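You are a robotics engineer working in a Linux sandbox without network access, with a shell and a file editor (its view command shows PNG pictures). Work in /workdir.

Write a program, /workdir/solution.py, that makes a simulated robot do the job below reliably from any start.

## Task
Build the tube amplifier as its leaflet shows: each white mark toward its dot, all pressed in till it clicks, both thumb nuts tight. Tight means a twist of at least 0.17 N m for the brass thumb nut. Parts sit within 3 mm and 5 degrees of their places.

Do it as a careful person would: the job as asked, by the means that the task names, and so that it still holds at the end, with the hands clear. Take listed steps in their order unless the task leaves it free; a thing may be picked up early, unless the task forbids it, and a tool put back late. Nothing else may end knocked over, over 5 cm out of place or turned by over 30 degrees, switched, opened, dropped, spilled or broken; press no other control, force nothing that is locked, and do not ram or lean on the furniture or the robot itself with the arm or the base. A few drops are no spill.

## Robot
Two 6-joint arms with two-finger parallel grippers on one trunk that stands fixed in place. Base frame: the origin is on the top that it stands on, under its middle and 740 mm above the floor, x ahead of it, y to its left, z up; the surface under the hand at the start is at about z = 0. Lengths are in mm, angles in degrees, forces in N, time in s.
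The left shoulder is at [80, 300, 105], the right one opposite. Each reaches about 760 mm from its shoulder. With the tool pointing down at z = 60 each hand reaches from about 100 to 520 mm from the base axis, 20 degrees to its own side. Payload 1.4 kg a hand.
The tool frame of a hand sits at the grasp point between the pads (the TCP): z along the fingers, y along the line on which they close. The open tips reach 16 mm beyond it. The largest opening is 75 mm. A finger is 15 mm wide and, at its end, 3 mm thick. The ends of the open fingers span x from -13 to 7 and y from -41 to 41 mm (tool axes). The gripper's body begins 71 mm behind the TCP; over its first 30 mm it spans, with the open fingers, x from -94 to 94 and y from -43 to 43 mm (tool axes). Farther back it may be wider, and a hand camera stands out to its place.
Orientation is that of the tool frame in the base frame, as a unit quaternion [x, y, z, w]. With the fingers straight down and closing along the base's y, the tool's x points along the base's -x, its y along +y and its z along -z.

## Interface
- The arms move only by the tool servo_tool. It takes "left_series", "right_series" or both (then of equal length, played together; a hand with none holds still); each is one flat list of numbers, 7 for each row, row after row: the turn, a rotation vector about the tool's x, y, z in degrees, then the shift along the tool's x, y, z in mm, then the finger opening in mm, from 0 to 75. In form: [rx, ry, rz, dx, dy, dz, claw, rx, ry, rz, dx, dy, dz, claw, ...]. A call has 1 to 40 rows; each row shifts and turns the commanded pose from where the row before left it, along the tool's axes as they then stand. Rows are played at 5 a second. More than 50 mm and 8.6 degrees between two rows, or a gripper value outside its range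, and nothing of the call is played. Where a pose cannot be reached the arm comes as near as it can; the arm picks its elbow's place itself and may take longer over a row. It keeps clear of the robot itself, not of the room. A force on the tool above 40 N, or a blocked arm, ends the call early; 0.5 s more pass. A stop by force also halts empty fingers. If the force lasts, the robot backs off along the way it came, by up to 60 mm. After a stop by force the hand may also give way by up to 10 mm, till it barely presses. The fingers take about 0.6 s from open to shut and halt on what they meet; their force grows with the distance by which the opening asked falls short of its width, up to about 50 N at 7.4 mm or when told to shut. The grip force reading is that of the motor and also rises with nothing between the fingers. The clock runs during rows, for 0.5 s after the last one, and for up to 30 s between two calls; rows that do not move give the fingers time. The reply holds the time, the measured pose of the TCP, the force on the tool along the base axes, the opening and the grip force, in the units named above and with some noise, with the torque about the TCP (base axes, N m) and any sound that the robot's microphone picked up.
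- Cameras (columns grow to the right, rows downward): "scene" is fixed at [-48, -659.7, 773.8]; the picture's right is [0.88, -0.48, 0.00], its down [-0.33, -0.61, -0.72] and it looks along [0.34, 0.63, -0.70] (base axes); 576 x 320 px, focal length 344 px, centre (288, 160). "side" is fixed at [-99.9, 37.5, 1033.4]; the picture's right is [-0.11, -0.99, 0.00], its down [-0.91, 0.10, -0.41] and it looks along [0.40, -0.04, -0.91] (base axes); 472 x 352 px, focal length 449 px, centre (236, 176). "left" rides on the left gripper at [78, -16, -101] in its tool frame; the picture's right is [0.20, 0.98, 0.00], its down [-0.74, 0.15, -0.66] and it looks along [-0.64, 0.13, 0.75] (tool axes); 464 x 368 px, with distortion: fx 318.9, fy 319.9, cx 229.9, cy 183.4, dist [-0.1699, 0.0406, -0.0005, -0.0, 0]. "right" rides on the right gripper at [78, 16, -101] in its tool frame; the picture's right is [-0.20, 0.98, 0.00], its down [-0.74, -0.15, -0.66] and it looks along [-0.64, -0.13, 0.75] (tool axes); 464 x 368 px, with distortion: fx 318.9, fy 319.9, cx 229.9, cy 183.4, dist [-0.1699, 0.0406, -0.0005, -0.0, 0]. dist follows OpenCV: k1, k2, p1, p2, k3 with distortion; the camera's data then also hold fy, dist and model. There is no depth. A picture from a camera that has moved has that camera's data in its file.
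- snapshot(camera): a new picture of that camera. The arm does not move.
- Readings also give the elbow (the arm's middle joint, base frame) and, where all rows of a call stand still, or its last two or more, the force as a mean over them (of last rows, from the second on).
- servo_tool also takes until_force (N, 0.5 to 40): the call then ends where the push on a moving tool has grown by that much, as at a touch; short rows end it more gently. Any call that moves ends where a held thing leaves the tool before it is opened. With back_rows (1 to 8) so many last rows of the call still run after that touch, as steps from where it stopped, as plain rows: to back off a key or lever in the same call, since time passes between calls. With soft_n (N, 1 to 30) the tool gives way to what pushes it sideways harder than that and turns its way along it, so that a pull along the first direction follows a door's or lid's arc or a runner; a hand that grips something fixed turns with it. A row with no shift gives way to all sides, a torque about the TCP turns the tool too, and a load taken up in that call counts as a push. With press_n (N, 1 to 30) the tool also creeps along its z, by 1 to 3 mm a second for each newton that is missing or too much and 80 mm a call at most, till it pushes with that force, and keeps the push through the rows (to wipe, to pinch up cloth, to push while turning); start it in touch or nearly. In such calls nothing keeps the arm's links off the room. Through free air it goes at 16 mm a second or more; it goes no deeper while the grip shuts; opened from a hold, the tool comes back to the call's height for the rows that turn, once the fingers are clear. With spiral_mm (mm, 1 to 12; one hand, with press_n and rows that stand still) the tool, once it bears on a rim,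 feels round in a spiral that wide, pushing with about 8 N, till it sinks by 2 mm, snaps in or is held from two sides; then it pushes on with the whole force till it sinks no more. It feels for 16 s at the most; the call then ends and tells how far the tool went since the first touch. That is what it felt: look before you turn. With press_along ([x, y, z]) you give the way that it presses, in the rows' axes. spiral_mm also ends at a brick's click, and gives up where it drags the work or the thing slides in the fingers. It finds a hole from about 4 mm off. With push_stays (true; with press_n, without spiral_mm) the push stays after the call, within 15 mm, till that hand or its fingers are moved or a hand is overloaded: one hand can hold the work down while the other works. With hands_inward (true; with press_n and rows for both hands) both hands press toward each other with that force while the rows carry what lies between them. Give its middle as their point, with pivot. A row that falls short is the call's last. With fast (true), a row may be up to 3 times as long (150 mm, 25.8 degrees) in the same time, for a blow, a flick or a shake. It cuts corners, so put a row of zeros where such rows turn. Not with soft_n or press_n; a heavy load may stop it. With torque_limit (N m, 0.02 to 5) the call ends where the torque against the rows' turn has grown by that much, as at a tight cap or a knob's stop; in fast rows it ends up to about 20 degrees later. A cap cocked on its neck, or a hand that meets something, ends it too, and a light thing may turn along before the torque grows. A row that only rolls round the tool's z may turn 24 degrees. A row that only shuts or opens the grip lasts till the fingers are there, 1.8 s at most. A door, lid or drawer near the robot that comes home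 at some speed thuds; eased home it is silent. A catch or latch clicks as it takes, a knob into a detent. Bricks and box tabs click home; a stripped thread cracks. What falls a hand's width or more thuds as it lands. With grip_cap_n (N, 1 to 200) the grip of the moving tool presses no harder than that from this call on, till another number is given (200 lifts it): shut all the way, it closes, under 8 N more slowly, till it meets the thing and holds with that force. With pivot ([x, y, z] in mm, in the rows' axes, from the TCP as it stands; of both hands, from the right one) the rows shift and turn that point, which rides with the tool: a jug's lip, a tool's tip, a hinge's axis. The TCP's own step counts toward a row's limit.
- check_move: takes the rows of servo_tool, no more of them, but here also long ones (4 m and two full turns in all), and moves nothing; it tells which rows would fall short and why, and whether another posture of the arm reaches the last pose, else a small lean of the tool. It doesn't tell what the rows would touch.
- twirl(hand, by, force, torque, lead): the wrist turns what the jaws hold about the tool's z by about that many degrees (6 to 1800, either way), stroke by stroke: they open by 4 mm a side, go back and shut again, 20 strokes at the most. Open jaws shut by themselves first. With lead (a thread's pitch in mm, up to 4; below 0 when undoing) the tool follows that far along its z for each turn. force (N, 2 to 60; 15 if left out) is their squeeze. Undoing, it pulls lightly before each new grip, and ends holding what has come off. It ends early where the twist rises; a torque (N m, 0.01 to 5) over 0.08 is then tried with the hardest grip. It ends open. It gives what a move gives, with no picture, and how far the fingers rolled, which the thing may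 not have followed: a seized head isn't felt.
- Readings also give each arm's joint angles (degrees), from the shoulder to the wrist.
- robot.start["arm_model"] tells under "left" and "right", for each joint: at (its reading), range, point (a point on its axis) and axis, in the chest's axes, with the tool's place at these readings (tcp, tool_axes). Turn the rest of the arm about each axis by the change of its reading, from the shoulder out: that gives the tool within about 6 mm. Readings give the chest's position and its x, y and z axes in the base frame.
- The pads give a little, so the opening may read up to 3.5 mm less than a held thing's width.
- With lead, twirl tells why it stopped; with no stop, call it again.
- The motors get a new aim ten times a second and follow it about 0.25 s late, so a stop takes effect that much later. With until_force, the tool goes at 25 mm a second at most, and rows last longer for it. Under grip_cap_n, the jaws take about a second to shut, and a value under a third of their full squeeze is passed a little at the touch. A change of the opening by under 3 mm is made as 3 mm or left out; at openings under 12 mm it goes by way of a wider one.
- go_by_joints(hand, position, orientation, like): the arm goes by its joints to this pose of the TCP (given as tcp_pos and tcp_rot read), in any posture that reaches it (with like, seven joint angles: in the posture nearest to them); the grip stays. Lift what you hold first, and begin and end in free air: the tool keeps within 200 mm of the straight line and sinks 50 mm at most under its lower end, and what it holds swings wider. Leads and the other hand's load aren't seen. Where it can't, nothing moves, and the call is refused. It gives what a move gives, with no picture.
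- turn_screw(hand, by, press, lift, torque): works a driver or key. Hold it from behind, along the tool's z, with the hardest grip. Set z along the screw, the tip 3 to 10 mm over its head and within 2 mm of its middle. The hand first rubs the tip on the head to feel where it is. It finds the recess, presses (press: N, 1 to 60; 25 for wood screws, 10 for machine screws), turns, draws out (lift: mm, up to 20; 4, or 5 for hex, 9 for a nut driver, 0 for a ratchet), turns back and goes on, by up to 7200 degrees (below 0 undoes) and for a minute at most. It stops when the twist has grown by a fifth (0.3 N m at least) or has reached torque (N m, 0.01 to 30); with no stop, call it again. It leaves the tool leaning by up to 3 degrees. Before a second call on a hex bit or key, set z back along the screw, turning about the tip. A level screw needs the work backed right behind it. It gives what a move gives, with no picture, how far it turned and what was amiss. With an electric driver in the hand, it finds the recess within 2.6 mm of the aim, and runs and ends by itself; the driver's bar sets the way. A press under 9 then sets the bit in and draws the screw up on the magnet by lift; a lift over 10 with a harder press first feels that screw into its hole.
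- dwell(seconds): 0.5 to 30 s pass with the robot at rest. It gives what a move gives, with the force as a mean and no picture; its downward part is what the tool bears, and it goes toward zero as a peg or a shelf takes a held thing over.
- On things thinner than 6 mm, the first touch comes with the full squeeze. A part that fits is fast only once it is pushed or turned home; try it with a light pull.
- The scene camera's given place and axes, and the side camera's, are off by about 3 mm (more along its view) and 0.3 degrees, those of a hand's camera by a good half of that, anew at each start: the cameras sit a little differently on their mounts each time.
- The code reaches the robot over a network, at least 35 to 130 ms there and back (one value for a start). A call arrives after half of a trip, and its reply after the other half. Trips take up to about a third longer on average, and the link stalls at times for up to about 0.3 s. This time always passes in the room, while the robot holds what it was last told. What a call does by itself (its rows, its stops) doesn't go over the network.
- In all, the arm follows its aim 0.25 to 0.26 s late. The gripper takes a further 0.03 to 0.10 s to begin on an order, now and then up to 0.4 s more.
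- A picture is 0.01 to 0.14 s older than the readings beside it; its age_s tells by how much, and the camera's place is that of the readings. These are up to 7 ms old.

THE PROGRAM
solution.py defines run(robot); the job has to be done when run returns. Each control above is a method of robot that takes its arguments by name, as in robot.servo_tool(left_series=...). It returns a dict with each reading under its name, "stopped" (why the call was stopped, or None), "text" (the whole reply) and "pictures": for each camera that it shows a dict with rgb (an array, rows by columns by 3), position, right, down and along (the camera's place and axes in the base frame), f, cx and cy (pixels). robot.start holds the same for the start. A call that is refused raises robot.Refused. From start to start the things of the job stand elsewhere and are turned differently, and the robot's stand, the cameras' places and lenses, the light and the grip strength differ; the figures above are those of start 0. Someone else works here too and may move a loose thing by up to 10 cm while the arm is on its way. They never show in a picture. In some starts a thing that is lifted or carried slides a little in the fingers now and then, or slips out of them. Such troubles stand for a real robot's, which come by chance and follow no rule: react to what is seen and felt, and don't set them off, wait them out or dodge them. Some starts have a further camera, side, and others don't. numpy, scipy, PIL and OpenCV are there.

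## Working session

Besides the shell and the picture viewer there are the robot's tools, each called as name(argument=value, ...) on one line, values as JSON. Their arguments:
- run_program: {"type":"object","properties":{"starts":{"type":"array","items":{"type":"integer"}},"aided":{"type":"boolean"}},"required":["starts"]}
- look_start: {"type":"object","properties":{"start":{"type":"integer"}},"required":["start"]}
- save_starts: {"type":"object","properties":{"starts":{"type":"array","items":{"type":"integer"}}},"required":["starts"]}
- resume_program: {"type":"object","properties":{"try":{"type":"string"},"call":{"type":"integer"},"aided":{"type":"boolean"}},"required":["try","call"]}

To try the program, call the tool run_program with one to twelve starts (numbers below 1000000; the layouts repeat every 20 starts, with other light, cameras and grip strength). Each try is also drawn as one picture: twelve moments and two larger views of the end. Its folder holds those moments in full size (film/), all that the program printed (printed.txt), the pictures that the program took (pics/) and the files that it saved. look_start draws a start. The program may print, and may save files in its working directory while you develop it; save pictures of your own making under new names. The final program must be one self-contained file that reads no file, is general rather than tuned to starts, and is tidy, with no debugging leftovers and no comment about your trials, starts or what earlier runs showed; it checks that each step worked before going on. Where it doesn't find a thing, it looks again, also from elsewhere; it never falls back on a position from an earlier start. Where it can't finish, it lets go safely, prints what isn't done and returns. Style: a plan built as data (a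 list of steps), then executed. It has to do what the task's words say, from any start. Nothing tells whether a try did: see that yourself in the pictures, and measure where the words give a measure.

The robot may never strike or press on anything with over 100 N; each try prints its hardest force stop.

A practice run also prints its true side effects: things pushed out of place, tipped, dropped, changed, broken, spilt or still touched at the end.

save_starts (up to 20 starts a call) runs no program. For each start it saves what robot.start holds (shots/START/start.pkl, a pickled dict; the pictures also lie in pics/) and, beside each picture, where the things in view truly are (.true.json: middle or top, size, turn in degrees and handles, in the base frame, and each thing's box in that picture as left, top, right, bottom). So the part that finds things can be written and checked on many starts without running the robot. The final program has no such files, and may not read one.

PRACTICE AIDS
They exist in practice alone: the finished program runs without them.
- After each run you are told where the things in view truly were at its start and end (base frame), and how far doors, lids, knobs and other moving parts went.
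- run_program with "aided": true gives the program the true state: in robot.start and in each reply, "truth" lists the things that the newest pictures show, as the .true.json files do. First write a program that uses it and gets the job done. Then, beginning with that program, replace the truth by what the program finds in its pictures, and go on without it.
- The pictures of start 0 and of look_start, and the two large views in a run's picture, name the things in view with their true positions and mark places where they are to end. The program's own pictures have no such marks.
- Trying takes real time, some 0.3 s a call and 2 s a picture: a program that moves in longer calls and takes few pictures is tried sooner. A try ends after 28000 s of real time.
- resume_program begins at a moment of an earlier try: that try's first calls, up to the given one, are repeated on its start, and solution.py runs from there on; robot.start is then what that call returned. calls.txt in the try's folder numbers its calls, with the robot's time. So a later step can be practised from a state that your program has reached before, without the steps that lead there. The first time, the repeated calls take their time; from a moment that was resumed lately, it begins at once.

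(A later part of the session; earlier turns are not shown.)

```bash
cd /workdir; cat src/h_hands.py
```

```text
# ---------------------------------------------------------------- taking and fitting parts

# The point between the pads through which a held part's axis runs, and the finger tips' low edge.
PAD, TIP = np.array([1.0, 0.0, 8.0]), np.array([7.0, 0.0, 16.0])
# Shifts (toward the rear, to the left) and turns with which a part that does not go in is tried.
TRIES = [(0, 0, 0), (0, 0, 0), (1.5, 0, 0), (-1.5, 0, 0), (0, 1.3, 2), (0, -1.3, -2), (3, 0, 2),
         (-3, 0, -2), (1.8, 1.5, -3), (-1.8, -1.5, 3), (1.8, -1.5, 0), (-1.8, 1.5, 0)]
# The forces in N with which a part is pressed till it clicks.
FORCES = (14, 18, 22, 26, 30, 34, 38)
# Places on the mat, in the chassis' frame, where a part may be set down for a new grasp.
STAGES = [(-150, 0), (-150, 45), (-150, -45),
          *((x, y) for x in (-90, -150) for y in (230, -230, 300, -300))]


@dataclass(frozen=True)
class Slot:
    """Where a part belongs, in the chassis' frame."""
    kind: Kind
    place: tuple
    seat: float                     # the height of the part when it is home
    rim: float                      # how much higher it stands when it is caught on the rim
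    over: float = 0.0               # how much higher still it has to come in
    clicks: bool = True

    def __str__(self):
        side = "left " if self.place[1] > 0 else "right " if self.place[1] < 0 else "middle "
        return side * (KIT[self.kind] > 1) + self.kind.name


@dataclass
class Way:
    """How a part is to be carried: the hand's pose in the part's frame, and where the part ends."""
    cost: float
    arm: Arm = None
    part: Part = None
    grasp: np.ndarray = None
    goal: np.ndarray = None


def grasp_of(kind, yaw, lean):
    """A hand's pose in the frame of the part that it holds."""
    return tool_pose(UP * kind.grip, yaw, lean) @ frame(-PAD)


def squared_up(kind, hold):
    """A part's pose in the hand once the pads have centred it."""
    axis = hold[:3, 2] * [1, 0, 1]
    rotation = turn(np.degrees(np.cross(hold[:3, 2], axis / np.linalg.norm(axis)))) @ hold[:3, :3]
    if kind.square:
        rotation = rotation @ turn(UP * ((bearing(rotation[1]) + 45) % 90 - 45))
    middle = carry(hold, UP * kind.grip) * [1, 0, 1]
    return frame(middle - rotation[:, 2] * kind.grip, rotation)


def fit_held(view, kind, hold, pillars=()):
    """A held part as the picture has it, near the pose that it had in the hand."""
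    pose, across = view.tool @ hold, view.tool[:3, 1]
    axes = np.array([np.cross(across, pose[:3, 2]), across, pose[:3, 2]])
    swing = np.radians(np.cross(np.eye(3), pose[:3, 2] * kind.grip)).T
    spread = np.array([1.2, 2.0, 1.2, 0.5, 1.2, 1.0 if kind.square else 3.0])
    whiten = np.block([[axes, axes @ swing], [np.zeros((3, 3)), axes]]) / spread[:, None]
    depth = np.r_[unit(pose[:3, 3] - view.eye), 0, 0, 0] / (0.025 * kind.height)
    return fit_part(view, kind.lifted, pose, np.vstack([whiten, depth]), pillars)


def slid_holds(view, kind, hold, count=5):
    """The likeliest poses in the hand of a part that has slid and swung between the pads."""
    shape = kind.lifted.body(carry(inverse(view.tool @ hold), view.eye), 4.0)
    slides = grid((-15, 15), (0, 0), (-15, 24), spacing=1.0)
    middle, found = frame(carry(hold, UP * kind.grip)), []
    unlikely = 0.02 * np.abs(slides @ hold[:3, :2]).sum(1) + 0.002 * np.abs(slides @ hold[:3, 2])
    for swing in range(-30, 31, 3):
        swung = nudged(middle, np.array([0, 0, 0, 0, swing, 0])) @ inverse(middle) @ hold
        points, onward = (carry(view.tool, carry(swung, shape[:, :3] + step * shape[:, 3:]) + slides[:, None])
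                          for step in (0, 0.5))
        doubts = unlikely + 0.003 * abs(swing)
        scores = matches(view, points, onward) - doubts
        best = scores.argmax()
        found.append((scores[best], shifted(swung, slides[best]), doubts[best]))
    return [entry[1:] for entry in sorted(found, key=lambda entry: -entry[0])[:count]]


class Hands(Bench):
    """Takes parts and sets them down."""

    def __init__(self, robot, slots):
        super().__init__(robot)
        self.slots = slots
        # The grasp that was last attempted, and the poses at which a hand has had trouble.
        self.attempted, self.shunned = np.eye(4), []

    def part_in(self, slot):
        return next((part for part in self.beneath(self.on_chassis(*slot.place))
                     if part.kind is slot.kind and part.fitted), None)

    def parts_for(self, slot):
        """The loose parts, from the one that has the slot's rank from right to left on."""
        rank = sum(other.kind is slot.kind and other.place[1] < slot.place[1]
                   and not self.part_in(other) for other in self.slots)
        parts = sorted(self.loose(slot.kind), key=lambda part: self.from_chassis(part.place)[1])
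        if self.lacking(slot.kind):
            raise Trouble("a %s is not to be found" % slot.kind.name)
        return sorted(parts, key=lambda part: abs(parts.index(part) - rank))

    def awkwardness(self, arm, pose, opening, rise, blocks):
        """How awkward it is for a hand to be at this pose, and to come and go from above."""
        if (self.from_chassis(pose[:3, 3])[1] * arm.side < -90 or not arm.chain.reaches(pose, 4.0)
                or not arm.chain.reaches(shifted(pose, UP * rise))):
            return np.inf
        room = clearance(carry(pose, hand_points(arm, opening)), blocks)
        shun = sum(np.exp(-np.sum((gap(pose, other) / np.repeat([50, 15], 3)) ** 2))
                   for other in self.shunned)
        return np.inf if room < 3 else 0.25 * max(0.0, 12.0 - room) ** 2 + 4 * shun

    def strain(self, arm, pose, point):
        """How far the wrist is wound by pressing down at a point."""
        joints = arm.chain.joints_for(pose)
        wound = arm.chain.wound(joints, point - pose[:3, 3], -35.0 * UP)
        return np.linalg.norm(wound[3:]) if arm.chain.margin(joints + wound) > 1 else np.inf

    def choose_grasp(self, arm, part, home, rise, least_lean=6):
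        """The easiest way for an arm to bring a part to a pose, coming in from rise above it."""
        kind, blocks = part.kind, self.things(part, *self.beneath(home)) + self.racks()
        spin = 0.0 if kind.marked else yaw_of(self.chassis) - yaw_of(part.pose)
        start, best = upright(part.place, yaw_of(part.pose) + spin), Way(np.inf)
        yaws = np.array((-90, 0, 90) if kind.square else range(-90, 91, 10))
        asides = ((yaws / 40) ** 2 + bool(kind.stripe) * (yaws / 30) ** 4) / 2
        for lean in range(least_lean, 46, 4):
            takes, gives = asides.copy(), asides.copy()
            for i, yaw in enumerate(yaws):
                grasp = grasp_of(kind, yaw, lean)
                takes[i] += self.awkwardness(arm, start @ grasp, kind.width + 16, 35, blocks)
                gives[i] += self.awkwardness(arm, home @ grasp, kind.width + 16, rise, blocks)
                if np.isfinite(gives[i]):
                    gives[i] += self.strain(arm, home @ grasp, home[:3, 3])
            for (i, take), (j, give) in itertools.product(enumerate(takes), enumerate(gives)):
                if (i == j or not kind.marked) and take + give < best.cost:
                    best = Way(take + give, arm, part, grasp_of(kind, yaws[i] + spin, lean),
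                               home @ upright((0, 0, 0), yaws[j] - yaws[i] - spin))
        return best

    def best_way(self, part, *goal):
        ways = (self.choose_grasp(arm, part, *goal) for arm in self.arms.values())
        return min(ways, key=lambda way: way.cost)

    def stages(self, part):
        """The free poses at which a part can be set down."""
        if part.kind.racked:
            places = [other.place for other in self.racked if other.kind is part.kind]
        else:
            places = [self.on_chassis(x, y, MAT_Z - DECK_Z)[:3, 3] for x, y in STAGES]
        others = self.things(part)
        places = [place for place in places
                  if clearance(place[None] + UP * 5, others) > part.kind.radius + 8]
        askew = wrap(yaw_of(part.pose) - yaw_of(self.chassis))
        return [upright(place, yaw_of(self.chassis) + share * askew)
                for share in ((0, 0.5) if part.kind.marked else (0,)) for place in places]

    def restage(self, part, *goal):
        """Moves a part to a place from which a hand can bring it to its goal."""
        for stage in self.stages(part):
            way, pose = self.best_way(part, stage, 30), part.pose
            if way.arm:
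                part.pose = way.goal
                onward, part.pose = self.best_way(part, *goal), pose
                if onward.arm:
                    self.pick(way)
                    self.set_down(way.arm, way.goal)
                    return
        raise Trouble("there is no way to hold the %s" % part.kind.name)

    def fetch(self, slot, rise, least_lean=6):
        """Takes a part for a slot, by way of another place if no grasp gets it there at once."""
        goal, parts = (self.on_chassis(*slot.place, slot.seat), rise, least_lean), self.parts_for(slot)
        way = next((way for way in (self.best_way(part, *goal) for part in parts) if way.arm), None)
        if way is None:
            self.restage(parts[0], *goal)
            way = self.best_way(parts[0], *goal)
        self.pick(way)
        return way

    def sight_part(self, view, part, reach):
        """Brings a standing part's pose up to date, if it shows within reach of its place."""
        pillars = self.pillars(part)
        found = (search(view, part.kind, part.place, reach, pillars, 4)
                 or search(view, part.kind.plain, part.place, min(6, reach), pillars, 4))
        for seen in found[:1]:
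            spin = 0.0 if seen.turned else yaw_of(part.pose) - yaw_of(seen.pose)
            part.pose = upright(seen.place, yaw_of(seen.pose) + spin)
            part.turned |= seen.turned
            say('  seen', view.n, round(seen.merit, 2))
        return bool(found)

    def check_neighbours(self, view, part):
        """Makes sure that the loose parts that show round this one are where they were."""
        for other in self.standing(part):
            pillars = self.pillars(other)
            if (not other.fitted and other.kind is not BAR
                    and np.linalg.norm(other.place - part.place) < 130
                    and share_in_view(view, other, pillars) >= 0.8
                    and not search(view, other.kind.plain, other.place, 6, pillars, 4)):
                self.miss(other)
                raise Trouble("a %s is not where it was" % other.kind.name)

    def pick(self, way):
        """Takes a standing part and lifts it clear."""
        arm, part = way.arm, way.part
        if arm is None:
            raise Trouble("there is no way to hold a part")
        kind, planned = part.kind, part.pose
        lowest = min(LEVELS, key=lambda level: abs(level - planned[2, 3])) - 2.0

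        def over(rise):
            pose = shifted(part.pose, UP * (rise + max(0.0, lowest - part.place[2])))
            return pose @ way.grasp @ frame((0, -arm.middle, 0))

        say(kind.name, arm.name, round(way.cost, 1), 'yaw', round(yaw_of(part.pose @ way.grasp)), round(yaw_of(way.goal @ way.grasp)), 'lean', round(lean_of(way.grasp)), part.place)
        self.give_room(arm)
        arm.claw, high = min(arm.OPEN, kind.width + 24), over(kind.height - kind.grip + 25)
        places = [high[:3, 3] - turn(UP * yaw_of(high))[:, 0] * back for back in (30, 15, 0)]
        before = within_reach(arm, places, yaw_of(high), lean_of(high), (5.0, 2.5))
        self.attempted = over(0)
        self.travel(arm, over(35) if before is None else before)
        for rise, reach in ((20, 15), (0, 6)):
            view = arm.look()
            if not self.sight_part(view, part, reach):
                self.miss(part)
                raise Trouble("the %s is not where it was" % kind.name)
            if rise:
                self.check_neighbours(view, part)
            if abs(gap(planned, part.pose)[5]) > 15 or kind.marked and not (part.turned or rise):
                raise Trouble("the %s's mark is not where it was taken to be" % kind.name)
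            arm.move(over(rise), step=10, rest=1)
        arm.settle(over(0), 1.2, 3)
        say('  at', gap(planned, part.pose), gap(over(0), arm.pose))
        if np.linalg.norm(gap(arm.pose, over(0))[:3]) > 5:
            raise Trouble("the hand does not get to the %s" % kind.name)
        arm.fingers(0, 4)
        if abs(arm.opening - kind.width) > 3:
            raise Trouble("the fingers missed the %s" % kind.name)
        arm.part, arm.hold = part, squared_up(kind, inverse(arm.pose) @ part.pose)
        arm.taken = shifted(arm.hold, [0, arm.middle, 0])
        arm.nudge(UP * (kind.depth + 21), step=6)
        self.sight_held(arm, arm.look())
        arm.middle += 0.6 * (carry(arm.hold, UP * kind.grip)[1] - arm.middle)
        shortfall = part.place[2] + kind.depth + 8 - (arm.pose @ arm.hold)[2, 3]
        if shortfall > 0:
            arm.nudge(UP * shortfall, step=6)
        save_state(self, 'picked')

    def sight_held(self, arm, view):
        """Brings the pose of the part in the hand up to date."""
        kind = arm.part.kind
        if abs(arm.opening - kind.width) > 3:
            raise Trouble("the %s is lost" % kind.name)
        seen = fit_held(view, kind, arm.taken)
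        if seen.merit < 0.7:
            needed = seen.merit + 0.15
            for hold, doubt in slid_holds(view, kind, arm.taken):
                other = fit_held(view, kind, hold)
                if other.merit - doubt > needed:
                    seen, needed = other, other.merit - doubt
                    say('  SLID', gap(arm.taken, inverse(view.tool) @ other.pose))
                    arm.taken = inverse(view.tool) @ other.pose
        say('  held', view.n, round(seen.merit, 2), gap(arm.taken, inverse(view.tool) @ seen.pose))
        if seen.merit > 0.5:
            arm.hold = inverse(view.tool) @ seen.pose

    def lower(self, arm, home, weight=1.0, rim=np.inf):
        """Lets the held part down in small steps, keeping it over its home, till it bears.

        Well above the rim, a lag is more likely the joints' friction. The hand's aim is left
        by weight below where the hand ends.
        """
        asked = rise = gap(home, arm.pose @ arm.hold)[2]
        while rise - asked < (4.0 if rise < rim + 3 else 8.0) and asked > -1.0:
            miss = gap(arm.pose, shifted(home, UP * rise) @ inverse(arm.hold))
            arm.nudge(0.6 * miss - [0, 0, 2.5, 0, 0, 0], step=2.0)
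            asked, rise = asked - 2.5, gap(home, arm.pose @ arm.hold)[2]
            say('  down', round(asked, 1), gap(home, arm.pose @ arm.hold), arm.read('contact_force'))
        arm.nudge(UP * max(0.0, rise - asked - weight))
        return rise

    def let_go(self, arm, pose):
        """Leaves the held part at a pose and draws back."""
        part = arm.part
        arm.fingers(part.kind.width + 14, 3)
        part.pose, arm.part, arm.hold = pose, None, None
        self.draw_back(arm, part.kind.height - part.kind.grip + 20)

    def set_down(self, arm, pose):
        """Stands the held part on a free place, or in a hole of its rack."""
        def hand_at(rise):
            return shifted(pose, UP * rise) @ inverse(arm.hold)

        kind = arm.part.kind
        depth = kind.depth
        self.travel(arm, hand_at(depth + 20))
        self.sight_held(arm, arm.look())
        for x, y, _ in TRIES[1:]:
            arm.move(shifted(hand_at(depth + 6), (x, y, 0)), step=6)
            arm.settle(shifted(hand_at(depth + 6), (x, y, 0)), 1.2, 3)
            if self.lower(arm, shifted(pose, (x, y, -5))) < 10 or not kind.racked:
                self.let_go(arm, pose)
                return
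        raise Trouble("the %s can't be set down" % kind.name)


class Fitter(Hands):
    """Fits the parts that are plugged or pushed on."""

    def sight_chassis(self, view):
        """How the chassis appears displaced in this view; None where it does not show."""
        covered = [socket for socket in SOCKETS + COLLARS if self.beneath(self.on_chassis(*socket))]
        arm = self.arms[view.hand]
        held = [Part(arm.part.kind, view.tool @ arm.hold).pillar] if arm.part else []
        fit = track_chassis(view, self.chassis, 1.0, self.pillars() + held, covered)
        say('  chassis', view.n, fit and (fit.count, round(fit.support, 2), gap(self.chassis, fit.pose)))
        return fit and fit.pose @ inverse(self.chassis)

    def confirm_chassis(self, arm):
        """How the chassis appears displaced when it is seen from the front."""
        places = [self.on_chassis(-95, 30 * arm.side, z)[:3, 3] for z in (130, 150, 170)]
        poses = (within_reach(arm, [place], yaw_of(self.chassis), 10) for place in places)
        self.travel(arm, next((pose for pose in poses if pose is not None and clearance(
            carry(pose, hand_and_load(arm)), self.blocks()) > 10), None))
        seen = self.sight_chassis(arm.look())
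        say('NOTE confirmed chassis', seen is not None)
        if seen is None:
            self.doubted = True
            raise Trouble("the chassis is not where it was")
        return seen

    def insert(self, arm, slot, home):
        """Steers the held part into its slot, till it rests there. Tells where its home truly is."""
        def hand_at(rise):
            return shifted(target, UP * rise) @ inverse(arm.hold)

        def approach():
            high = hand_at(start + 22)
            self.travel(arm, high if arm.chain.reaches(high) else hand_at(start + 10))

        seen, target, start = None, home, slot.rim + slot.over
        approach()
        others = self.things(*self.beneath(home))
        for x, y, yaw in TRIES:
            for rise, within in ((start + 7, 2.5), (start + 4, 1.0)):
                view = arm.look()
                self.sight_held(arm, view)
                now = self.sight_chassis(view)
                if now is None and seen is None:
                    now = self.confirm_chassis(arm)
                    approach()
                seen = seen if now is None else now
                target = nudged(seen @ home, np.array([x, y, 0, 0, 0, yaw]))
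                points = carry(hand_at(0), hand_points(arm, slot.kind.width))
                if not arm.chain.reaches(hand_at(0), 0.5) or clearance(points, others) < -1:
                    raise Trouble("the %s does not sit right in the fingers" % slot.kind.name)
                arm.settle(hand_at(rise), within)
            self.lower(arm, target, rim=slot.rim)
            if self.press(arm, target, (6, 10)) < 8 or self.link.heard("snap"):
                return target
            start = slot.rim
            arm.move(hand_at(start + 6), step=5)
        raise Trouble("the %s does not go in" % slot)

    def press(self, arm, home, forces):
        """Presses straight down, ever harder till a click. Tells how far above home the part is."""
        rest, lever = arm.aim, home[:3, 3] - arm.pose[:3, 3]
        last, sunk, rise = 0, 0.0, gap(home, arm.pose @ arm.hold)[2]

        def push(pushes, pause=0):
            arm.play([arm.chain.loaded(rest, lever, -UP * newtons) for newtons in pushes], pause)

        for force in forces:
            if self.link.heard("snap") or rise < -9:
                break
            try:
                push(np.arange((last if sunk < 5 else 0) + 2, force + 1, 2), 1)
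            except Stopped as stop:
                say('  STOP', stop)
                return gap(home, arm.pose @ arm.hold)[2]
            sunk = rise - gap(home, arm.pose @ arm.hold)[2]
            rest, last, rise = shifted(rest, -UP * sunk), force, rise - sunk
            say('  press', force, gap(home, arm.pose @ arm.hold), arm.read('contact_force'), self.link.sounds)
        rest = shifted(rest, UP * 0.08 * last)
        push(np.linspace(last, 0, 5)[1:])
        return rise

    def sight_seat(self, arm, part):
        """How far above its home a fitted part shows; None where it does not."""
        view = arm.look()
        seen = self.sight_chassis(view)
        home = part.pose if seen is None else seen @ part.pose
        fits = (fit_part(view, part.kind, shifted(home, UP * rise), [1, 1, 2, 1, 1, 3],
                         self.pillars(part)) for rise in (0, 4, 8, 12))
        best = max(fits, key=lambda fit: fit.merit)
        say('  home', view.n, round(best.merit, 2), gap(home, best.pose))
        return gap(home, best.pose)[2] if best.merit > 0.5 else None

    def push_home(self, arm, part, forces):
        """Presses on a fitted part's top with the finger tips, for where it slides in their grip."""
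        top, opening = carry(part.pose, UP * part.kind.height), round(0.4 * part.kind.width)
        others, choices = self.things(part, *self.beneath(part.pose)), []
        for yaw, lean in itertools.product(range(-60, 61, 15), range(6, 46, 6)):
            pose = tool_pose(top, yaw_of(self.chassis) + yaw, lean) @ frame(-TIP - (0, arm.middle, 0))
            cost = self.awkwardness(arm, pose, opening, 30, others) + (yaw / 40) ** 2
            if np.isfinite(cost):
                choices.append((cost + self.strain(arm, pose, top), len(choices), pose))
        if not choices:
            raise Trouble("no hand gets on top of the %s" % part.kind.name)
        pose = min(choices)[2]
        self.travel(arm, shifted(pose, UP * 30))
        seen = self.sight_chassis(arm.look())
        home, arm.hold = part.pose if seen is None else seen @ part.pose, inverse(pose) @ part.pose
        arm.fingers(opening)
        arm.settle(shifted(home, UP * 18) @ inverse(arm.hold))
        self.lower(arm, home)
        self.press(arm, home, forces)
        arm.hold = None
        self.draw_back(arm, 25)
        arm.fingers(part.kind.width + 14)

    def fit(self, slot):
        """Brings a part into its slot, and sees to it that it is all the way home."""
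        forces = FORCES if slot.clicks else FORCES[:3]
        if not self.part_in(slot):
            way = self.fetch(slot, slot.rim + slot.over + 12)
            self.link.sounds.clear()
            self.press(way.arm, self.insert(way.arm, slot, way.goal), forces)
            say('RESULT', slot, self.link.sounds)
            way.part.fitted = True
            self.let_go(way.arm, way.goal)
        part = self.part_in(slot)
        arm = min(self.arms.values(), key=lambda arm: np.linalg.norm(arm.pose[:3, 3] - part.place))
        for pushes in range(3):
            if self.link.heard("snap"):
                return
            rise = self.sight_seat(arm, part)
            if rise is not None and rise < 2.2 and (pushes == 2 or not slot.clicks):
                return
            if pushes < 2:
                say('NOTE push home', slot, rise)
                self.push_home(arm, part, (6, 10, *forces))
        raise Trouble("the %s is not home" % slot)
```

```bash
cd /workdir; cat src/i_guard.py src/j_nuts.py src/z_run.py; cat dev/hooks.py
```

```text
# ---------------------------------------------------------------- the guard bar

def stud_outline(eye):
    """The edges of a post, from the top of its stud."""
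    axis, shoulder = np.zeros(2), POST_Z - STUD_Z
    return np.vstack([flanks(eye, axis, POST_R, -45, shoulder - 2, 2.0),
                      near_rim(eye, UP * shoulder, POST_R, 130, 1.5),
                      flanks(eye, axis, STUD_R - 0.1, shoulder + 1, -2, 1.2),
                      far_rim(eye, np.zeros(3), STUD_R - 0.9, 80, 0.8)])


def end_outline(eye, side):
    """The edges of one end of the bar, from the hole at that end."""
    hole, half = POSTS[0][1], BAR.radius
    shape, tip = BAR.body(eye, 2.0), side * (BAR.length - hole)
    shapes = [shape[shape[:, 1] * side > 20] - [0, side * hole, 0, 0, 0, 0]]
    if (eye[1] - tip) * side > 10:
        shapes.append(stroke((-half, tip, 0.2), (half, tip, 0.2), 2.0))
    if eye[0] < -half - 10:
        shapes.append(stroke((-half, tip, 0.2), (-half, -side * 60, 0.2), 5.0))
    return np.vstack(shapes)


def end_of(arm):
    """The frame of the bar's hole on an arm's side, and of the post for it."""
    return frame((0, arm.side * POSTS[0][1], 0))


def sight_end(arm, view, end, spread, pillars=()):
    """The frame of the bar's hole on an arm's side as its view has it, near a known one; or None."""
    fit = max((fit_outline(view, end @ frame((x, y, 0)), lambda eye: end_outline(eye, arm.side),
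                           spread, (12, 8, 5, 3, 2), pillars, prior=end)
               for x, y in ((0, 0), (4, 4), (4, -4), (-4, 4), (-4, -4))), key=lambda fit: fit.count)
    say('  end', arm.name, view.n, fit.count, round(fit.support, 2), gap(end, fit.pose))
    return fit.pose if fit.support > 0.55 and fit.count > 30 else None


def sight_stud(view, post, pillars):
    """A post's pose at its shoulder as a view has it, near a known one; or None."""
    stud = post @ frame(UP * (STUD_Z - POST_Z))
    fit = max((fit_outline(view, shifted(stud, aside * view.pose[:3, 0]), stud_outline,
                           [2, 2, 0.7, 0.2, 0.2, 0.1], (8, 5, 3, 2), pillars, prior=stud)
               for aside in (0, 2.5, -2.5, 5, -5)), key=lambda fit: fit.count)
    say('  post', view.hand, view.n, fit.count, round(fit.support, 2), gap(stud, fit.pose))
    return fit.pose @ frame(UP * (POST_Z - STUD_Z)) if fit.support > 0.6 else None


class Guard(Fitter):
    """Lays the guard bar on its posts, with a hand at each end."""

    def together(self, goals, step=12.0):
        """Takes hands to true poses at once."""
        moves = {arm: (arm.aim, arm.as_read(goal)) for arm, goal in goals.items()}
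        count = max(len(between(*move, step, 4.0)) for move in moves.values())
        self.link.play({arm: [nudged(start, gap(start, end) * (i + 1) / count) for i in range(count)]
                        for arm, (start, end) in moves.items()}, 1)

    def nudge_bar(self, steps, rest=0):
        """Commands the bar through steps about its middle, each from where it is now."""
        middle = frame(np.mean([(arm.pose @ arm.hold)[:3, 3] for arm in self.arms.values()], 0))
        self.link.play({arm: [nudged(middle, step) @ inverse(middle) @ arm.aim for step in steps]
                        for arm in self.arms.values()}, rest)

    def bar_misses(self, homes):
        """How far each hole lies from its home."""
        return np.array([gap(home, arm.pose @ arm.hold @ end_of(arm)) for arm, home in homes.items()])

    def bar_step(self, misses):
        """The step about the bar's middle that makes up for the misses of its two holes."""
        along, (left, right) = self.chassis[:3, 1], misses[:, :3]
        swing = np.degrees(np.cross(along, left - right) / (2 * POSTS[0][1]))
        return -np.r_[(left + right) / 2, swing + along * (misses[:, 3:].mean(0) @ along)]

    def bar_grasp(self, arm, bar):
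        """A hand's pose in the frame of the bar's hole, with which it also gets to the post."""
        end, post = bar.pose @ end_of(arm), self.on_chassis(0, 0, POST_Z) @ end_of(arm)
        lift = 8.5 if bar.place[2] < BAR.stands - 6 else 0.0
        for inward, lean in itertools.product((47, 35, 60), (30, 34, 26, 38, 22)):
            grasp = frame((0, -inward * arm.side, lift)) @ grasp_of(BAR, -90 * arm.side, lean)
            if all(arm.chain.reaches(shifted(pose, UP * rise) @ grasp, 1.5)
                   for pose, rise in ((end, 0), (end, 40), (post, 19))):
                return grasp
        raise Trouble("the %s hand can't take the guard bar" % arm.name)

    def pick_bar(self, bar):
        if abs(wrap(yaw_of(bar.pose) - yaw_of(self.chassis))) > 90:
            bar.pose = bar.pose @ upright((0, 0, 0), 180)
        ends = {arm: bar.pose @ end_of(arm) for arm in self.arms.values()}
        grasps = {arm: self.bar_grasp(arm, bar) @ frame((0, -arm.middle, 0)) for arm in ends}

        def over(arm, rise):
            return upright(ends[arm][:3, 3] + UP * rise, yaw_of(ends[arm])) @ grasps[arm]

        for arm in ends:
            arm.claw = 62.0
            self.travel(arm, over(arm, 40))
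        for rise in (18, 0):
            for arm in ends:
                ends[arm] = sight_end(arm, arm.look(), ends[arm], [3, 3, 3, 1.2, 1.2, 1.2])
                if ends[arm] is None:
                    self.miss(bar)
                    raise Trouble("the guard bar is not where it was")
            self.together({arm: over(arm, rise) for arm in ends}, 8.0)
        for arm in ends:
            arm.settle(over(arm, 0), 1.0, 3)
        self.grip_bar(ends, 0.0)
        if any(abs(arm.opening - BAR.width) > 3 for arm in ends):
            raise Trouble("the fingers missed the guard bar")
        for arm, end in ends.items():
            arm.part, arm.hold = bar, inverse(arm.pose) @ end @ inverse(end_of(arm))
        self.nudge_bar([np.r_[0, 0, rise, 0, 0, 0] for rise in range(5, 41, 5)])
        self.sight_bar()

    def grip_bar(self, arms, opening):
        for arm in arms:
            arm.claw = opening
        self.link.play({arm: [] for arm in arms}, 4)

    def sight_bar(self):
        """Brings the bar's pose in both hands up to date, and gives their views."""
        views = {}
        for arm in self.arms.values():
            view = views[arm] = arm.look()
            end = sight_end(arm, view, view.tool @ arm.hold @ end_of(arm), [2, 2, 2, 0.8, 0.8, 0.8])
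            if end is None or abs(arm.opening - BAR.width) > 3:
                raise Trouble("the guard bar is not as it was in the %s hand" % arm.name)
            arm.hold = inverse(view.tool) @ end @ inverse(end_of(arm))
        return views

    def sight_posts(self, homes):
        """Brings up to date where the bar's holes belong."""
        for arm, view in self.sight_bar().items():
            x, y, z = (view.tool @ arm.hold @ end_of(arm))[:3, 3]
            post = sight_stud(view, homes[arm], [(x, y, BAR.radius - 1, z, z + BAR.height)])
            homes[arm] = homes[arm] if post is None else post

    def bar_to(self, homes, offset, step=12.0):
        self.together({arm: home @ frame(offset) @ inverse(arm.hold @ end_of(arm))
                       for arm, home in homes.items()}, step)

    def settle_bar(self, homes, rise, within=0.7, tries=4):
        for _ in range(tries):
            misses = self.bar_misses(homes) - [0, 0, rise, 0, 0, 0]
            say('  misses', misses.ravel())
            if np.abs(misses[:, :3]).max() < within:
                break
            self.nudge_bar([0.7 * self.bar_step(misses)])

    def lower_bar(self, homes):
        """Lets the bar down in small steps, its holes over their homes. Tells if it got there."""
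        for asked in np.arange(13, -4, -2.0):
            misses = self.bar_misses(homes)
            if misses[:, 2].max() > asked + 8:
                break
            self.nudge_bar([self.bar_step(misses * [0.6, 0.6, 0, 0, 0, 0] + [0, 0, 2, 0, 0, 0])])
            say('  down', asked, self.bar_misses(homes).ravel(), *[arm.read('contact_force') for arm in homes])
        self.sight_bar()
        return self.bar_misses(homes)[:, 2].max() < 3

    def leave_bar(self, arms):
        self.grip_bar(arms, 60.0)
        for arm in arms:
            arm.part = arm.hold = None
        self.together({arm: shifted(arm.pose, UP * 25) for arm in arms}, 8.0)

    def put_bar_back(self, bar, arms):
        """Lays the bar where it was taken from, with the hands that still hold it."""
        x, _, z = self.from_chassis((arms[0].pose @ arms[0].hold)[:3, 3])
        homes = {arm: bar.pose @ end_of(arm) for arm in arms}
        if x > -110 and z > 40:
            for ahead in (x, -100):
                self.bar_to({arm: self.on_chassis(0, 0, POST_Z) @ end_of(arm) for arm in arms},
                            (ahead, 0, 22), 8.0)
            self.bar_to(homes, (0, 0, 124))
        for rise, step in ((15, 10.0), (-1, 3.0)):
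            self.bar_to(homes, (0, 0, rise), step)
        self.leave_bar(arms)

    def lay_bar(self, bar):
        self.pick_bar(bar)
        save_state(self, 'bar picked')
        homes = {arm: self.on_chassis(0, 0, POST_Z) @ end_of(arm) for arm in self.arms.values()}
        self.nudge_bar([np.r_[0, 0, rise, 0, 0, 0] for rise in range(12, 85, 12)])
        self.bar_to(homes, (-100, 0, 24))
        self.sight_bar()
        self.bar_to(homes, (-37, 0, 19))
        self.sight_posts(homes)
        self.bar_to(homes, (0, 0, 19), 6.0)
        for x, y in ((0, 0), (0, 0), (0, 1.5), (0, -1.5), (1.5, 0), (-1.5, 0), (0, 3), (0, -3)):
            self.sight_posts(homes)
            targets = {arm: home @ frame((x, y, 0)) for arm, home in homes.items()}
            self.settle_bar(targets, 15)
            if self.lower_bar(targets):
                bar.pose, bar.fitted = self.on_chassis(0, 0, POST_Z), True
                self.leave_bar(list(homes))
                return
            back_up = self.bar_step(self.bar_misses(homes) - [0, 0, 20, 0, 0, 0])
            self.nudge_bar([back_up * share for share in (0.25, 0.5, 0.75, 1.0)], 1)
        raise Trouble("the guard bar does not go on its posts")

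    def fit_bar(self, slot):
        """Lays the bar on its posts, and looks whether both its ends lie there."""
        if not self.part_in(slot):
            self.lay_bar(self.parts_for(slot)[0])
        for arm in self.arms.values():
            post = self.on_chassis(0, 0, POST_Z) @ end_of(arm)
            views = itertools.chain([arm.look()], self.looks(arm, [post[:3, 3]]))
            ends = (sight_end(arm, view, post, [3, 3, 3, 0.8, 0.8, 0.8]) for view in views)
            if not any(end is not None and abs(gap(post, end)[2]) < 6 for end in ends):
                raise Trouble("the guard bar does not lie on its %s post" % arm.name)


# ---------------------------------------------------------------- the thumb nuts

# The twists in N m at which a stroke ends, and to which a nut is then wound: 0.17 and a margin.
SNUG, TIGHT = 0.26, 0.31


def sweep(arm, hand):
    """The longest run of yaws, clockwise, for which an arm reaches the pose hand(yaw)."""
    runs = itertools.groupby(range(150, -151, -5), lambda yaw: arm.chain.reaches(hand(yaw), 3.0))
    return max((list(run) for reached, run in runs if reached), key=len, default=[])


def turning_lean(arm, nut):
    """The least lean with which a hand can swing well round a nut at this pose."""
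    return max(range(28, 45, 4),
               key=lambda lean: min(21, len(sweep(arm, lambda yaw: nut @ grasp_of(NUT, yaw, lean)))))


def swing(arm, hand, yaws, **options):
    """Swings the hand round the nut, keeping what its aim is off the first pose."""
    off = gap(arm.as_read(hand(yaws[0])), arm.aim)
    steps = np.linspace(yaws[0], yaws[-1], int(abs(yaws[0] - yaws[-1]) / 8.2) + 2)
    arm.play([nudged(arm.as_read(hand(yaw)), off) for yaw in steps[1:]], **options)


def wind(arm, hand, yaws, twist):
    """Turns the gripped nut slowly till it resists with this twist. Tells whether it did."""
    twists = [0.0]
    for yaw in np.arange(yaws[0], yaws[-1], -2.5):
        swing(arm, hand, [yaw, yaw - 2.5], rest=3)
        twists.append(arm.read("wrist_torque")[2])
        if np.mean(twists[-2:]) >= twist or len(twists) > 24 and max(twists) < 0.6 * twist:
            break
    say('  wound', round(twist, 2), np.array(twists) * 100)
    return np.mean(twists[-2:]) >= twist


class Builder(Guard):
    """Screws the thumb nuts on, and gets out of trouble.

    The wrist can't stand over a post, so it swings round it.
    """

    def start_nut(self, arm, slot):
        """Sets the held nut on its stud and turns it, till a light pull shows that it has caught."""
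        def hand(yaw, rise):
            spin = yaw - yaw_of(inverse(arm.hold))
            return post @ upright((x, y, BAR.height + rise), spin) @ inverse(arm.hold)

        post, x, y = self.on_chassis(*slot.place, POST_Z), 0, 0
        yaws = sweep(arm, lambda yaw: hand(yaw, 16))
        if len(yaws) < 8:
            raise Trouble("the %s hand has no room to turn the nut" % arm.name)
        self.travel(arm, hand(yaws[3], 25))
        for x, y, _ in TRIES:
            for rise in (16, 10):
                view = arm.look()
                self.sight_held(arm, view)
                end = sight_end(arm, view, post, [3, 3, 1, 0.3, 0.3, 0.5],
                                [Part(NUT, view.tool @ arm.hold).pillar])
                post = post if end is None else upright(end[:3, 3], yaw_of(post))
                arm.move(hand(yaws[0], rise), step=6)
                arm.settle(hand(yaws[0], rise), 1.0, 3)
            self.lower(arm, hand(yaws[0], 0) @ arm.hold, 5.0)
            swing(arm, lambda yaw: hand(yaw, 6), yaws)
            if not arm.gives():
                arm.nudge(UP * -9, step=4)
                return
            arm.move(hand(yaws[-1], 16), step=4)
            swing(arm, lambda yaw: hand(yaw, 16), yaws[::-1])
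        raise Trouble("the %s does not catch" % slot)

    def tighten(self, arm, nut, slot):
        """Turns a nut that has caught, stroke by stroke, till it is down and tight."""
        def hand(yaw):
            grasp = grasp_of(NUT, yaw, lean) @ frame((0, -arm.middle, 0))
            return upright(nut.place, yaw_of(self.chassis)) @ grasp

        lean = turning_lean(arm, upright(nut.place, yaw_of(self.chassis)))
        yaws, frictions, snug = sweep(arm, hand), [0.05], False
        if len(yaws) < 8:
            raise Trouble("the %s hand has no room to turn the nut" % arm.name)
        if np.linalg.norm(gap(arm.pose, hand(yaws[0]))[:3]) > 22:
            arm.claw = NUT.width + 16
            self.travel(arm, shifted(hand(yaws[len(yaws) // 2]), UP * 22))
            self.sight_part(arm.look(), nut, 8)
        for count in range(int(4000 / (yaws[0] - yaws[-1])) + 10):
            arm.fingers(NUT.width + 16, 2)
            now = yaw_of(arm.pose) - yaw_of(self.chassis)
            back = np.linspace(now, yaws[0], int(abs(now - yaws[0]) / 7.5) + 2)
            arm.move(*map(hand, back), swing=8.3, rest=1)
            if count % 3 == 0 or snug:
                self.sight_part(arm.look(), nut, 5)
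                say('  nut', count, gap(self.on_chassis(*slot.place, slot.seat), nut.pose)[:3], nut_truth(nut.place))
            arm.settle(hand(yaws[0]), 2.0, 2)
            arm.fingers(0, 3)
            if abs(arm.opening - NUT.width) > 3:
                if not self.sight_part(arm.look(), nut, 8):
                    self.miss(nut)
                raise Trouble("the fingers missed the %s" % slot)
            if snug:
                if wind(arm, hand, yaws, TIGHT + max(0.0, np.median(frictions))):
                    return
                snug = False
                continue
            try:
                swing(arm, hand, yaws, torque_limit=SNUG)
                frictions.append(arm.read("wrist_torque")[2])
            except Stopped:
                snug = True
                say('  stop', count, yaws[0] - yaw_of(arm.pose) + yaw_of(self.chassis))
        raise Trouble("the %s does not get tight" % slot)

    def fit_nut(self, slot):
        """Screws a nut on, and looks whether it has come down on the bar."""
        home = self.on_chassis(*slot.place, slot.seat)
        arm = self.arm_at(home[:3, 3])
        if not self.part_in(slot):
            nut = self.fetch(slot, 20, turning_lean(arm, shifted(home, UP * 16))).part
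            self.start_nut(arm, slot)
            nut.pose, nut.fitted = upright((arm.pose @ arm.hold)[:3, 3]), True
            arm.part = arm.hold = None
            save_state(self, 'caught')
        nut = self.part_in(slot)
        self.tighten(arm, nut, slot)
        arm.fingers(NUT.width + 16, 2)
        self.draw_back(arm, 25)
        view, post = arm.look(), self.on_chassis(*slot.place, POST_Z)
        self.sight_part(view, nut, 5)
        end = sight_end(arm, view, post, [3, 3, 1, 0.3, 0.3, 0.5], [nut.pillar])
        say('RESULT', slot, gap(home, nut.pose)[:3], gap(post if end is None else end, nut.pose)[:3] - UP * 5, nut_truth(nut.place))
        if gap(post if end is None else end, nut.pose)[2] > BAR.height + 3.5:
            raise Trouble("the %s has not come down on the bar" % slot)

    def release(self, arm):
        """Puts a held part back where it was; one that has gone into a slot stays there."""
        part, pose = arm.part, arm.pose @ arm.hold
        for slot in self.slots:
            home = self.on_chassis(*slot.place, slot.seat)
            miss = gap(home, pose)
            depth = slot.rim + slot.over + 10 - miss[2]
            if slot.kind is not part.kind or np.linalg.norm(miss[:2]) > 6 or depth < 0:
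                continue
            if part.kind is NUT and not arm.gives():
                arm.nudge(UP * -9, step=4)
                home = arm.pose @ arm.hold
            elif part.kind is NUT or miss[2] > slot.rim - 4:
                self.draw_back(arm, depth)
                break
            part.fitted = True
            return self.let_go(arm, home)
        return self.set_down(arm, part.pose)

    def recover(self):
        """Empties the hands and takes them up into free air."""
        self.shunned += [self.attempted] + [arm.pose for arm in self.arms.values()]
        for arm in self.arms.values():
            part = arm.part
            if part and abs(arm.opening - part.kind.width) > 3:
                pose, arm.part, arm.hold = arm.pose @ arm.hold, None, None
                if part in self.standing() and not part.fitted:
                    part.pose = pose
                    self.miss(part)
        for arm in self.arms.values():
            if not arm.part and clearance(carry(arm.pose, hand_and_load(arm)), self.blocks()) < 15:
                arm.fingers(max(arm.opening + 12, arm.claw))
                self.draw_back(arm, 35)
        holding = [arm for arm in self.arms.values() if arm.part]
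        if holding and holding[0].part.kind is BAR and holding[0].part.fitted:
            self.leave_bar(holding)
        elif holding and holding[0].part.kind is BAR:
            self.put_bar_back(holding[0].part, holding)
        elif holding:
            self.release(holding[0])

    def look_again(self):
        """Brings up to date what has turned out not to be where it was."""
        if self.doubted:
            self.follow_chassis()
            self.doubted = False
        self.gather()

    def withdraw(self):
        for arm in self.arms.values():
            self.park(arm)


# ---------------------------------------------------------------- the plan

@dataclass(frozen=True)
class Step:
    name: str
    action: Callable
    slot: Slot = None

    def take(self, builder):
        self.action(builder, *([self.slot] if self.slot else []))


def fitting(action, *slot, **more):
    slot = Slot(*slot, **more)
    return Step("fit the %s" % slot, action, slot)


# Getting ready, the leaflet's steps in their order, and clearing the hands.
PLAN = [
    Step("calibrate the arms", Builder.calibrate),
    Step("find the parts", Builder.survey),
    *(fitting(Builder.fit, TRANSFORMER, SOCKETS[i], SOCKET_Z, 14.4) for i in (0, 3)),
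    *(fitting(Builder.fit, CAPACITOR, SOCKETS[i], SOCKET_Z, 14.4) for i in (2, 1)),
    fitting(Builder.fit, POWER_TUBE, SOCKETS[4], SOCKET_Z, 14.4),
    fitting(Builder.fit, RECTIFIER, SOCKETS[5], SOCKET_Z, 14.4),
    fitting(Builder.fit, POWER_TUBE, SOCKETS[6], SOCKET_Z, 14.4),
    *(fitting(Builder.fit, SMALL_TUBE, COLLARS[i], 0.0, 12.1, over=5) for i in (2, 0, 1)),
    *(fitting(Builder.fit, SHIELD, collar, FLANGE_Z, 12.1, over=36, clicks=False)
      for collar in COLLARS),
    *(fitting(Builder.fit, KNOB, SHAFTS[i], 1.0, 14.3) for i in (1, 0)),
    fitting(Builder.fit_bar, BAR, (0, 0), POST_Z, STUD_Z - POST_Z, clicks=False),
    *(fitting(Builder.fit_nut, NUT, POSTS[i], POST_Z + BAR.height, 7.0, clicks=False)
      for i in (1, 0)),
    Step("take the hands clear", Builder.withdraw),
]
ATTEMPTS = 6


def attempt(builder, step, troubled=False):
    """Takes a step, and after trouble takes it again. Tells whether it worked."""
    for _ in range(ATTEMPTS):
        try:
            if troubled:
                builder.recover()
            if troubled and step.slot:
                builder.look_again()
            save_state(builder, step.name)
            step.take(builder)
            return True
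        except Trouble as trouble:
            print("%s: %s" % (step.name, trouble))
            say('TROUBLE', step.name, trouble); on_trouble(builder)
            troubled = True
    return False


def run(robot):
    builder = Builder(robot, [step.slot for step in PLAN if step.slot])
    steps = list(PLAN)
    steps = steps[resumed(builder):]  # dev
    while steps and attempt(builder, steps[0]):
        steps.pop(0)
    if steps and attempt(builder, steps[-1], troubled=True):
        steps.pop()
    for step in steps:
        print("not done:", step.name)


# ---- development only
import pickle as _pickle, sys as _sys, time as _time, os as _os
np.set_printoptions(suppress=True, linewidth=220, precision=1)
_LOG = []; _JOINTS = []
_OUT = [None]; _R = [None]
def say(*a):
    if _OUT[0] is None: _OUT[0] = open('out.txt', 'w')
    print('[%d]' % _R[0].n, *a, file=_OUT[0], flush=True)
class _Robot:
    def __init__(s, r): s.r = r; s.start = r.start; s.Refused = r.Refused; s.n = 0; s.truth = r.start.get('truth'); s.calls = open('io.txt', 'w')
    def __getattr__(s, name):
        f = getattr(s.r, name)
        def call(**k):
            try: r = f(**k)
            except s.Refused as e: print('REFUSED', name, e, file=s.calls, flush=True); raise
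            s.n += 1
            if r.get('truth'): s.truth = r['truth']
            hs = [h for h in HANDS if h + '_series' in k or k.get('hand') == h]
            extra = [l for l in r['text'].split('\n') if not l.startswith(('left_', 'right_', 'chest', 't:', 'taken', 'left joints', 'right joints'))]
            for h in hs if name != 'check_move' else []:
                print(s.n, r['t'], name[:5], h, len(k.get(h + '_series', [])) // 7, {a: (np.round(np.array(b, float), 2).tolist()) for a, b in k.items() if 'series' not in a and a != 'hand'}, r[h + '_tcp_pos'], 'F', r[h + '_contact_force'], 'M', r[h + '_wrist_torque'], 'g', r[h + '_opening'], r[h + '_finger_force'], *extra, file=s.calls, flush=True)
            if not hs or name == 'check_move': print(s.n, name, k.get('camera', ''), *extra, file=s.calls, flush=True)
            return r
        return call
_look = Arm.look
def _look2(s):
    v = _look(s); v.n = _R[0].n
    b = _B[0]
    _LOG.append(dict(n=v.n, hand=v.hand, joints=v.joints, opening=v.opening, reading=v.reading, mount=v.mount, pose=v.pose.copy(), rgb=cv2.imencode('.png', v.rgb)[1], truth=_R[0].truth, notes=dict(chassis=b and b.chassis, hold=s.hold, held=s.part and s.part.kind.name, parts=b and [(p.kind.name, p.pose.copy(), p.fitted) for p in b.parts], where=_sys._getframe(1).f_code.co_name + '<' + _sys._getframe(2).f_code.co_name)))
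    v.log = _LOG[-1]['notes']
    return v
Arm.look = _look2
_play = Link.play
def _play2(s, aims, rest=0, **o):
    try: _play(s, aims, rest, **o)
    finally:
        for a, poses in aims.items():
            _JOINTS.append((_R[0].n, a.name, [p.copy() for p in poses], a.aim.copy(), a.joints, a.reading, a.part and a.part.kind.name, _sys._getframe(3).f_code.co_name))
Link.play = _play2
_B = [None]; _init = Bench.__init__
def _init2(s, r): _B[0] = s; _init(s, r)
Bench.__init__ = _init2
def _state(b):
    ix = lambda p: p and b.parts.index(p)
    return dict(bench={k: v for k, v in vars(b).items() if k not in ('link', 'arms', 'parts', 'missed', 'slots', 'racked', 'asides')}, racked=[dict(vars(p), kind=p.kind.name) for p in b.racked], parts=[dict(vars(p), kind=p.kind.name) for p in b.parts],
                arms={h: dict(aim=a.aim, claw=a.claw, lens=a.lens, hold=a.hold, more=dict(taken=a.taken, middle=a.middle, misplaced=a.misplaced), part=ix(a.part), errors=a.chain.errors) for h, a in b.arms.items()})
def save_state(b, tag=''):
    _os.makedirs('state', exist_ok=True); _pickle.dump(_state(b), open('state/%d.pkl' % _R[0].n, 'wb')); say('== state', tag)
PLAN = globals().get("PLAN")
def resumed(b):
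    if _R[0].start['t'] == 0: return 0
    run_, call = open('/workdir/dev/resume.txt').read().split()[:2]; load_state(b, run_, int(call))
    if any(a.part for a in b.arms.values()): b.recover()
    first = next(i for i, s in enumerate(PLAN) if s.slot and not b.part_in(s.slot))
    return first - (first > 2 and PLAN[first - 1].slot.kind is NUT and 'again' in open('/workdir/dev/resume.txt').read())
def on_trouble(b):
    save_state(b, 'trouble'); _R[0].snapshot(camera='scene')
    for a in b.arms.values():
        if np.linalg.norm(a.pose[:3, 3] - a.rest) > 30: a.look()
def load_state(b, run, call):
    import glob
    S = _pickle.load(open(glob.glob('/workdir/runs/%s/state/%d.pkl' % ('%03d_*' % run if isinstance(run, int) else run, call))[0], 'rb')); _R[0].n = call
    K = {k.name: k for k in globals().values() if isinstance(k, Kind)}
    vars(b).update(S['bench']); b.parts = [Part(**{k: v for k, v in dict(p, kind=K[p['kind']]).items() if k in Part.__dataclass_fields__}) for p in S['parts']]
    if 'racked' not in S: S['racked'] = [p for p in _pickle.load(open(sorted(glob.glob('/workdir/runs/%s/state/*.pkl' % run), key=lambda f: int(f.split('/')[-1][:-4]))[0], 'rb'))['parts'] if K[p['kind']].racked]
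    b.racked = [Part(**dict(p, kind=K[p['kind']])) for p in S['racked']]
    for h, a in b.arms.items():
        d = S['arms'][h]; vars(a).update(d.get('more', {})); a.aim, a.claw, a.lens, a.hold, a.chain.errors = d['aim'], d['claw'], d['lens'], d['hold'], d['errors']; a.part = None if d['part'] is None else b.parts[d['part']]
        if 'misplaced' not in d['more']:
            n = np.array([78, -16 * a.side, -101]); e = a.lens[:3, 3] - n; a.chain.errors[15:18] += e; a.lens[:3, 3] = n; a.misplaced = e * [-1, 1, -1]
_run = run
def run(robot):
    t0 = _time.time(); r = _R[0] = _Robot(robot)
    if 'left' not in r.start.get('pictures', {}) or 'right' not in r.start['pictures']:
        r.start = dict(r.start, pictures=_pickle.load(open('/workdir/shots/8/start.pkl', 'rb'))['pictures'])
    try: _run(r)
    except Exception:
        import traceback; say('CRASH', traceback.format_exc())
    finally:
        _pickle.dump(_LOG, open('log.pkl', 'wb')); _pickle.dump(_JOINTS, open('joints.pkl', 'wb')); _pickle.dump(robot.start.get('truth'), open('truth0.pkl', 'wb')); say('real', round(_time.time() - t0), 'cpu', round(_time.process_time()))
def nut_truth(c):
    ts = [t for t in _R[0].truth or [] if 'nut' in t['name'] and np.linalg.norm(np.array(t['centre']) - c) < 30]
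    return ts and (ts[0]['centre'], ts[0]['yaw'], ts[0]['foot_top_z'])
# forced faults, chosen by the start's number
_ST = int(_os.getcwd().split('start')[-1]) if 'start' in _os.getcwd() else -1
_DONE = set()
def _once(key):
    if key in _DONE: return
    _DONE.add(key); raise Trouble('FORCED %s' % (key,))
if _ST // 1000 == 7:      # no hard press in the grip
    _press = Fitter.press
    def _press2(s, arm, home, forces): return _press(s, arm, home, (12,) if arm.part and forces[0] == 14 else forces)
    Fitter.press = _press2
if _ST // 1000 == 8:      # trouble with a part over its slot
    _lower = Hands.lower
    def _lower2(s, arm, home, *a):
        who = _sys._getframe(1).f_code.co_name
        if who == 'insert' and arm.part.kind is RECTIFIER and 'doubt' not in _DONE: s.doubted = True; _DONE.add('doubt')
        if who in ('insert', 'start_nut'): _once(arm.part.kind.name)
        return _lower(s, arm, home, *a)
    Hands.lower = _lower2
    _lb = Guard.lower_bar
    def _lb2(s, homes): _once('bar'); return _lb(s, homes)
    Guard.lower_bar = _lb2
if _ST // 1000 == 9:      # trouble with a part in its slot
    _ins = Fitter.insert
    def _ins2(s, arm, slot, home):
        r = _ins(s, arm, slot, home); _once(slot.kind.name); return r
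    Fitter.insert = _ins2
    _sn = Builder.start_nut
    def _sn2(s, arm, slot): _sn(s, arm, slot); _once('nut')
    Builder.start_nut = _sn2
    _wind = wind
    def wind(*a): _once('wind'); return _wind(*a)
    _pb = Guard.pick_bar
    def _pb2(s, bar):
        _pb(s, bar)
        if 'one' not in _DONE: s.arms['left'].fingers(60, 4); _once('one')
    Guard.pick_bar = _pb2
```

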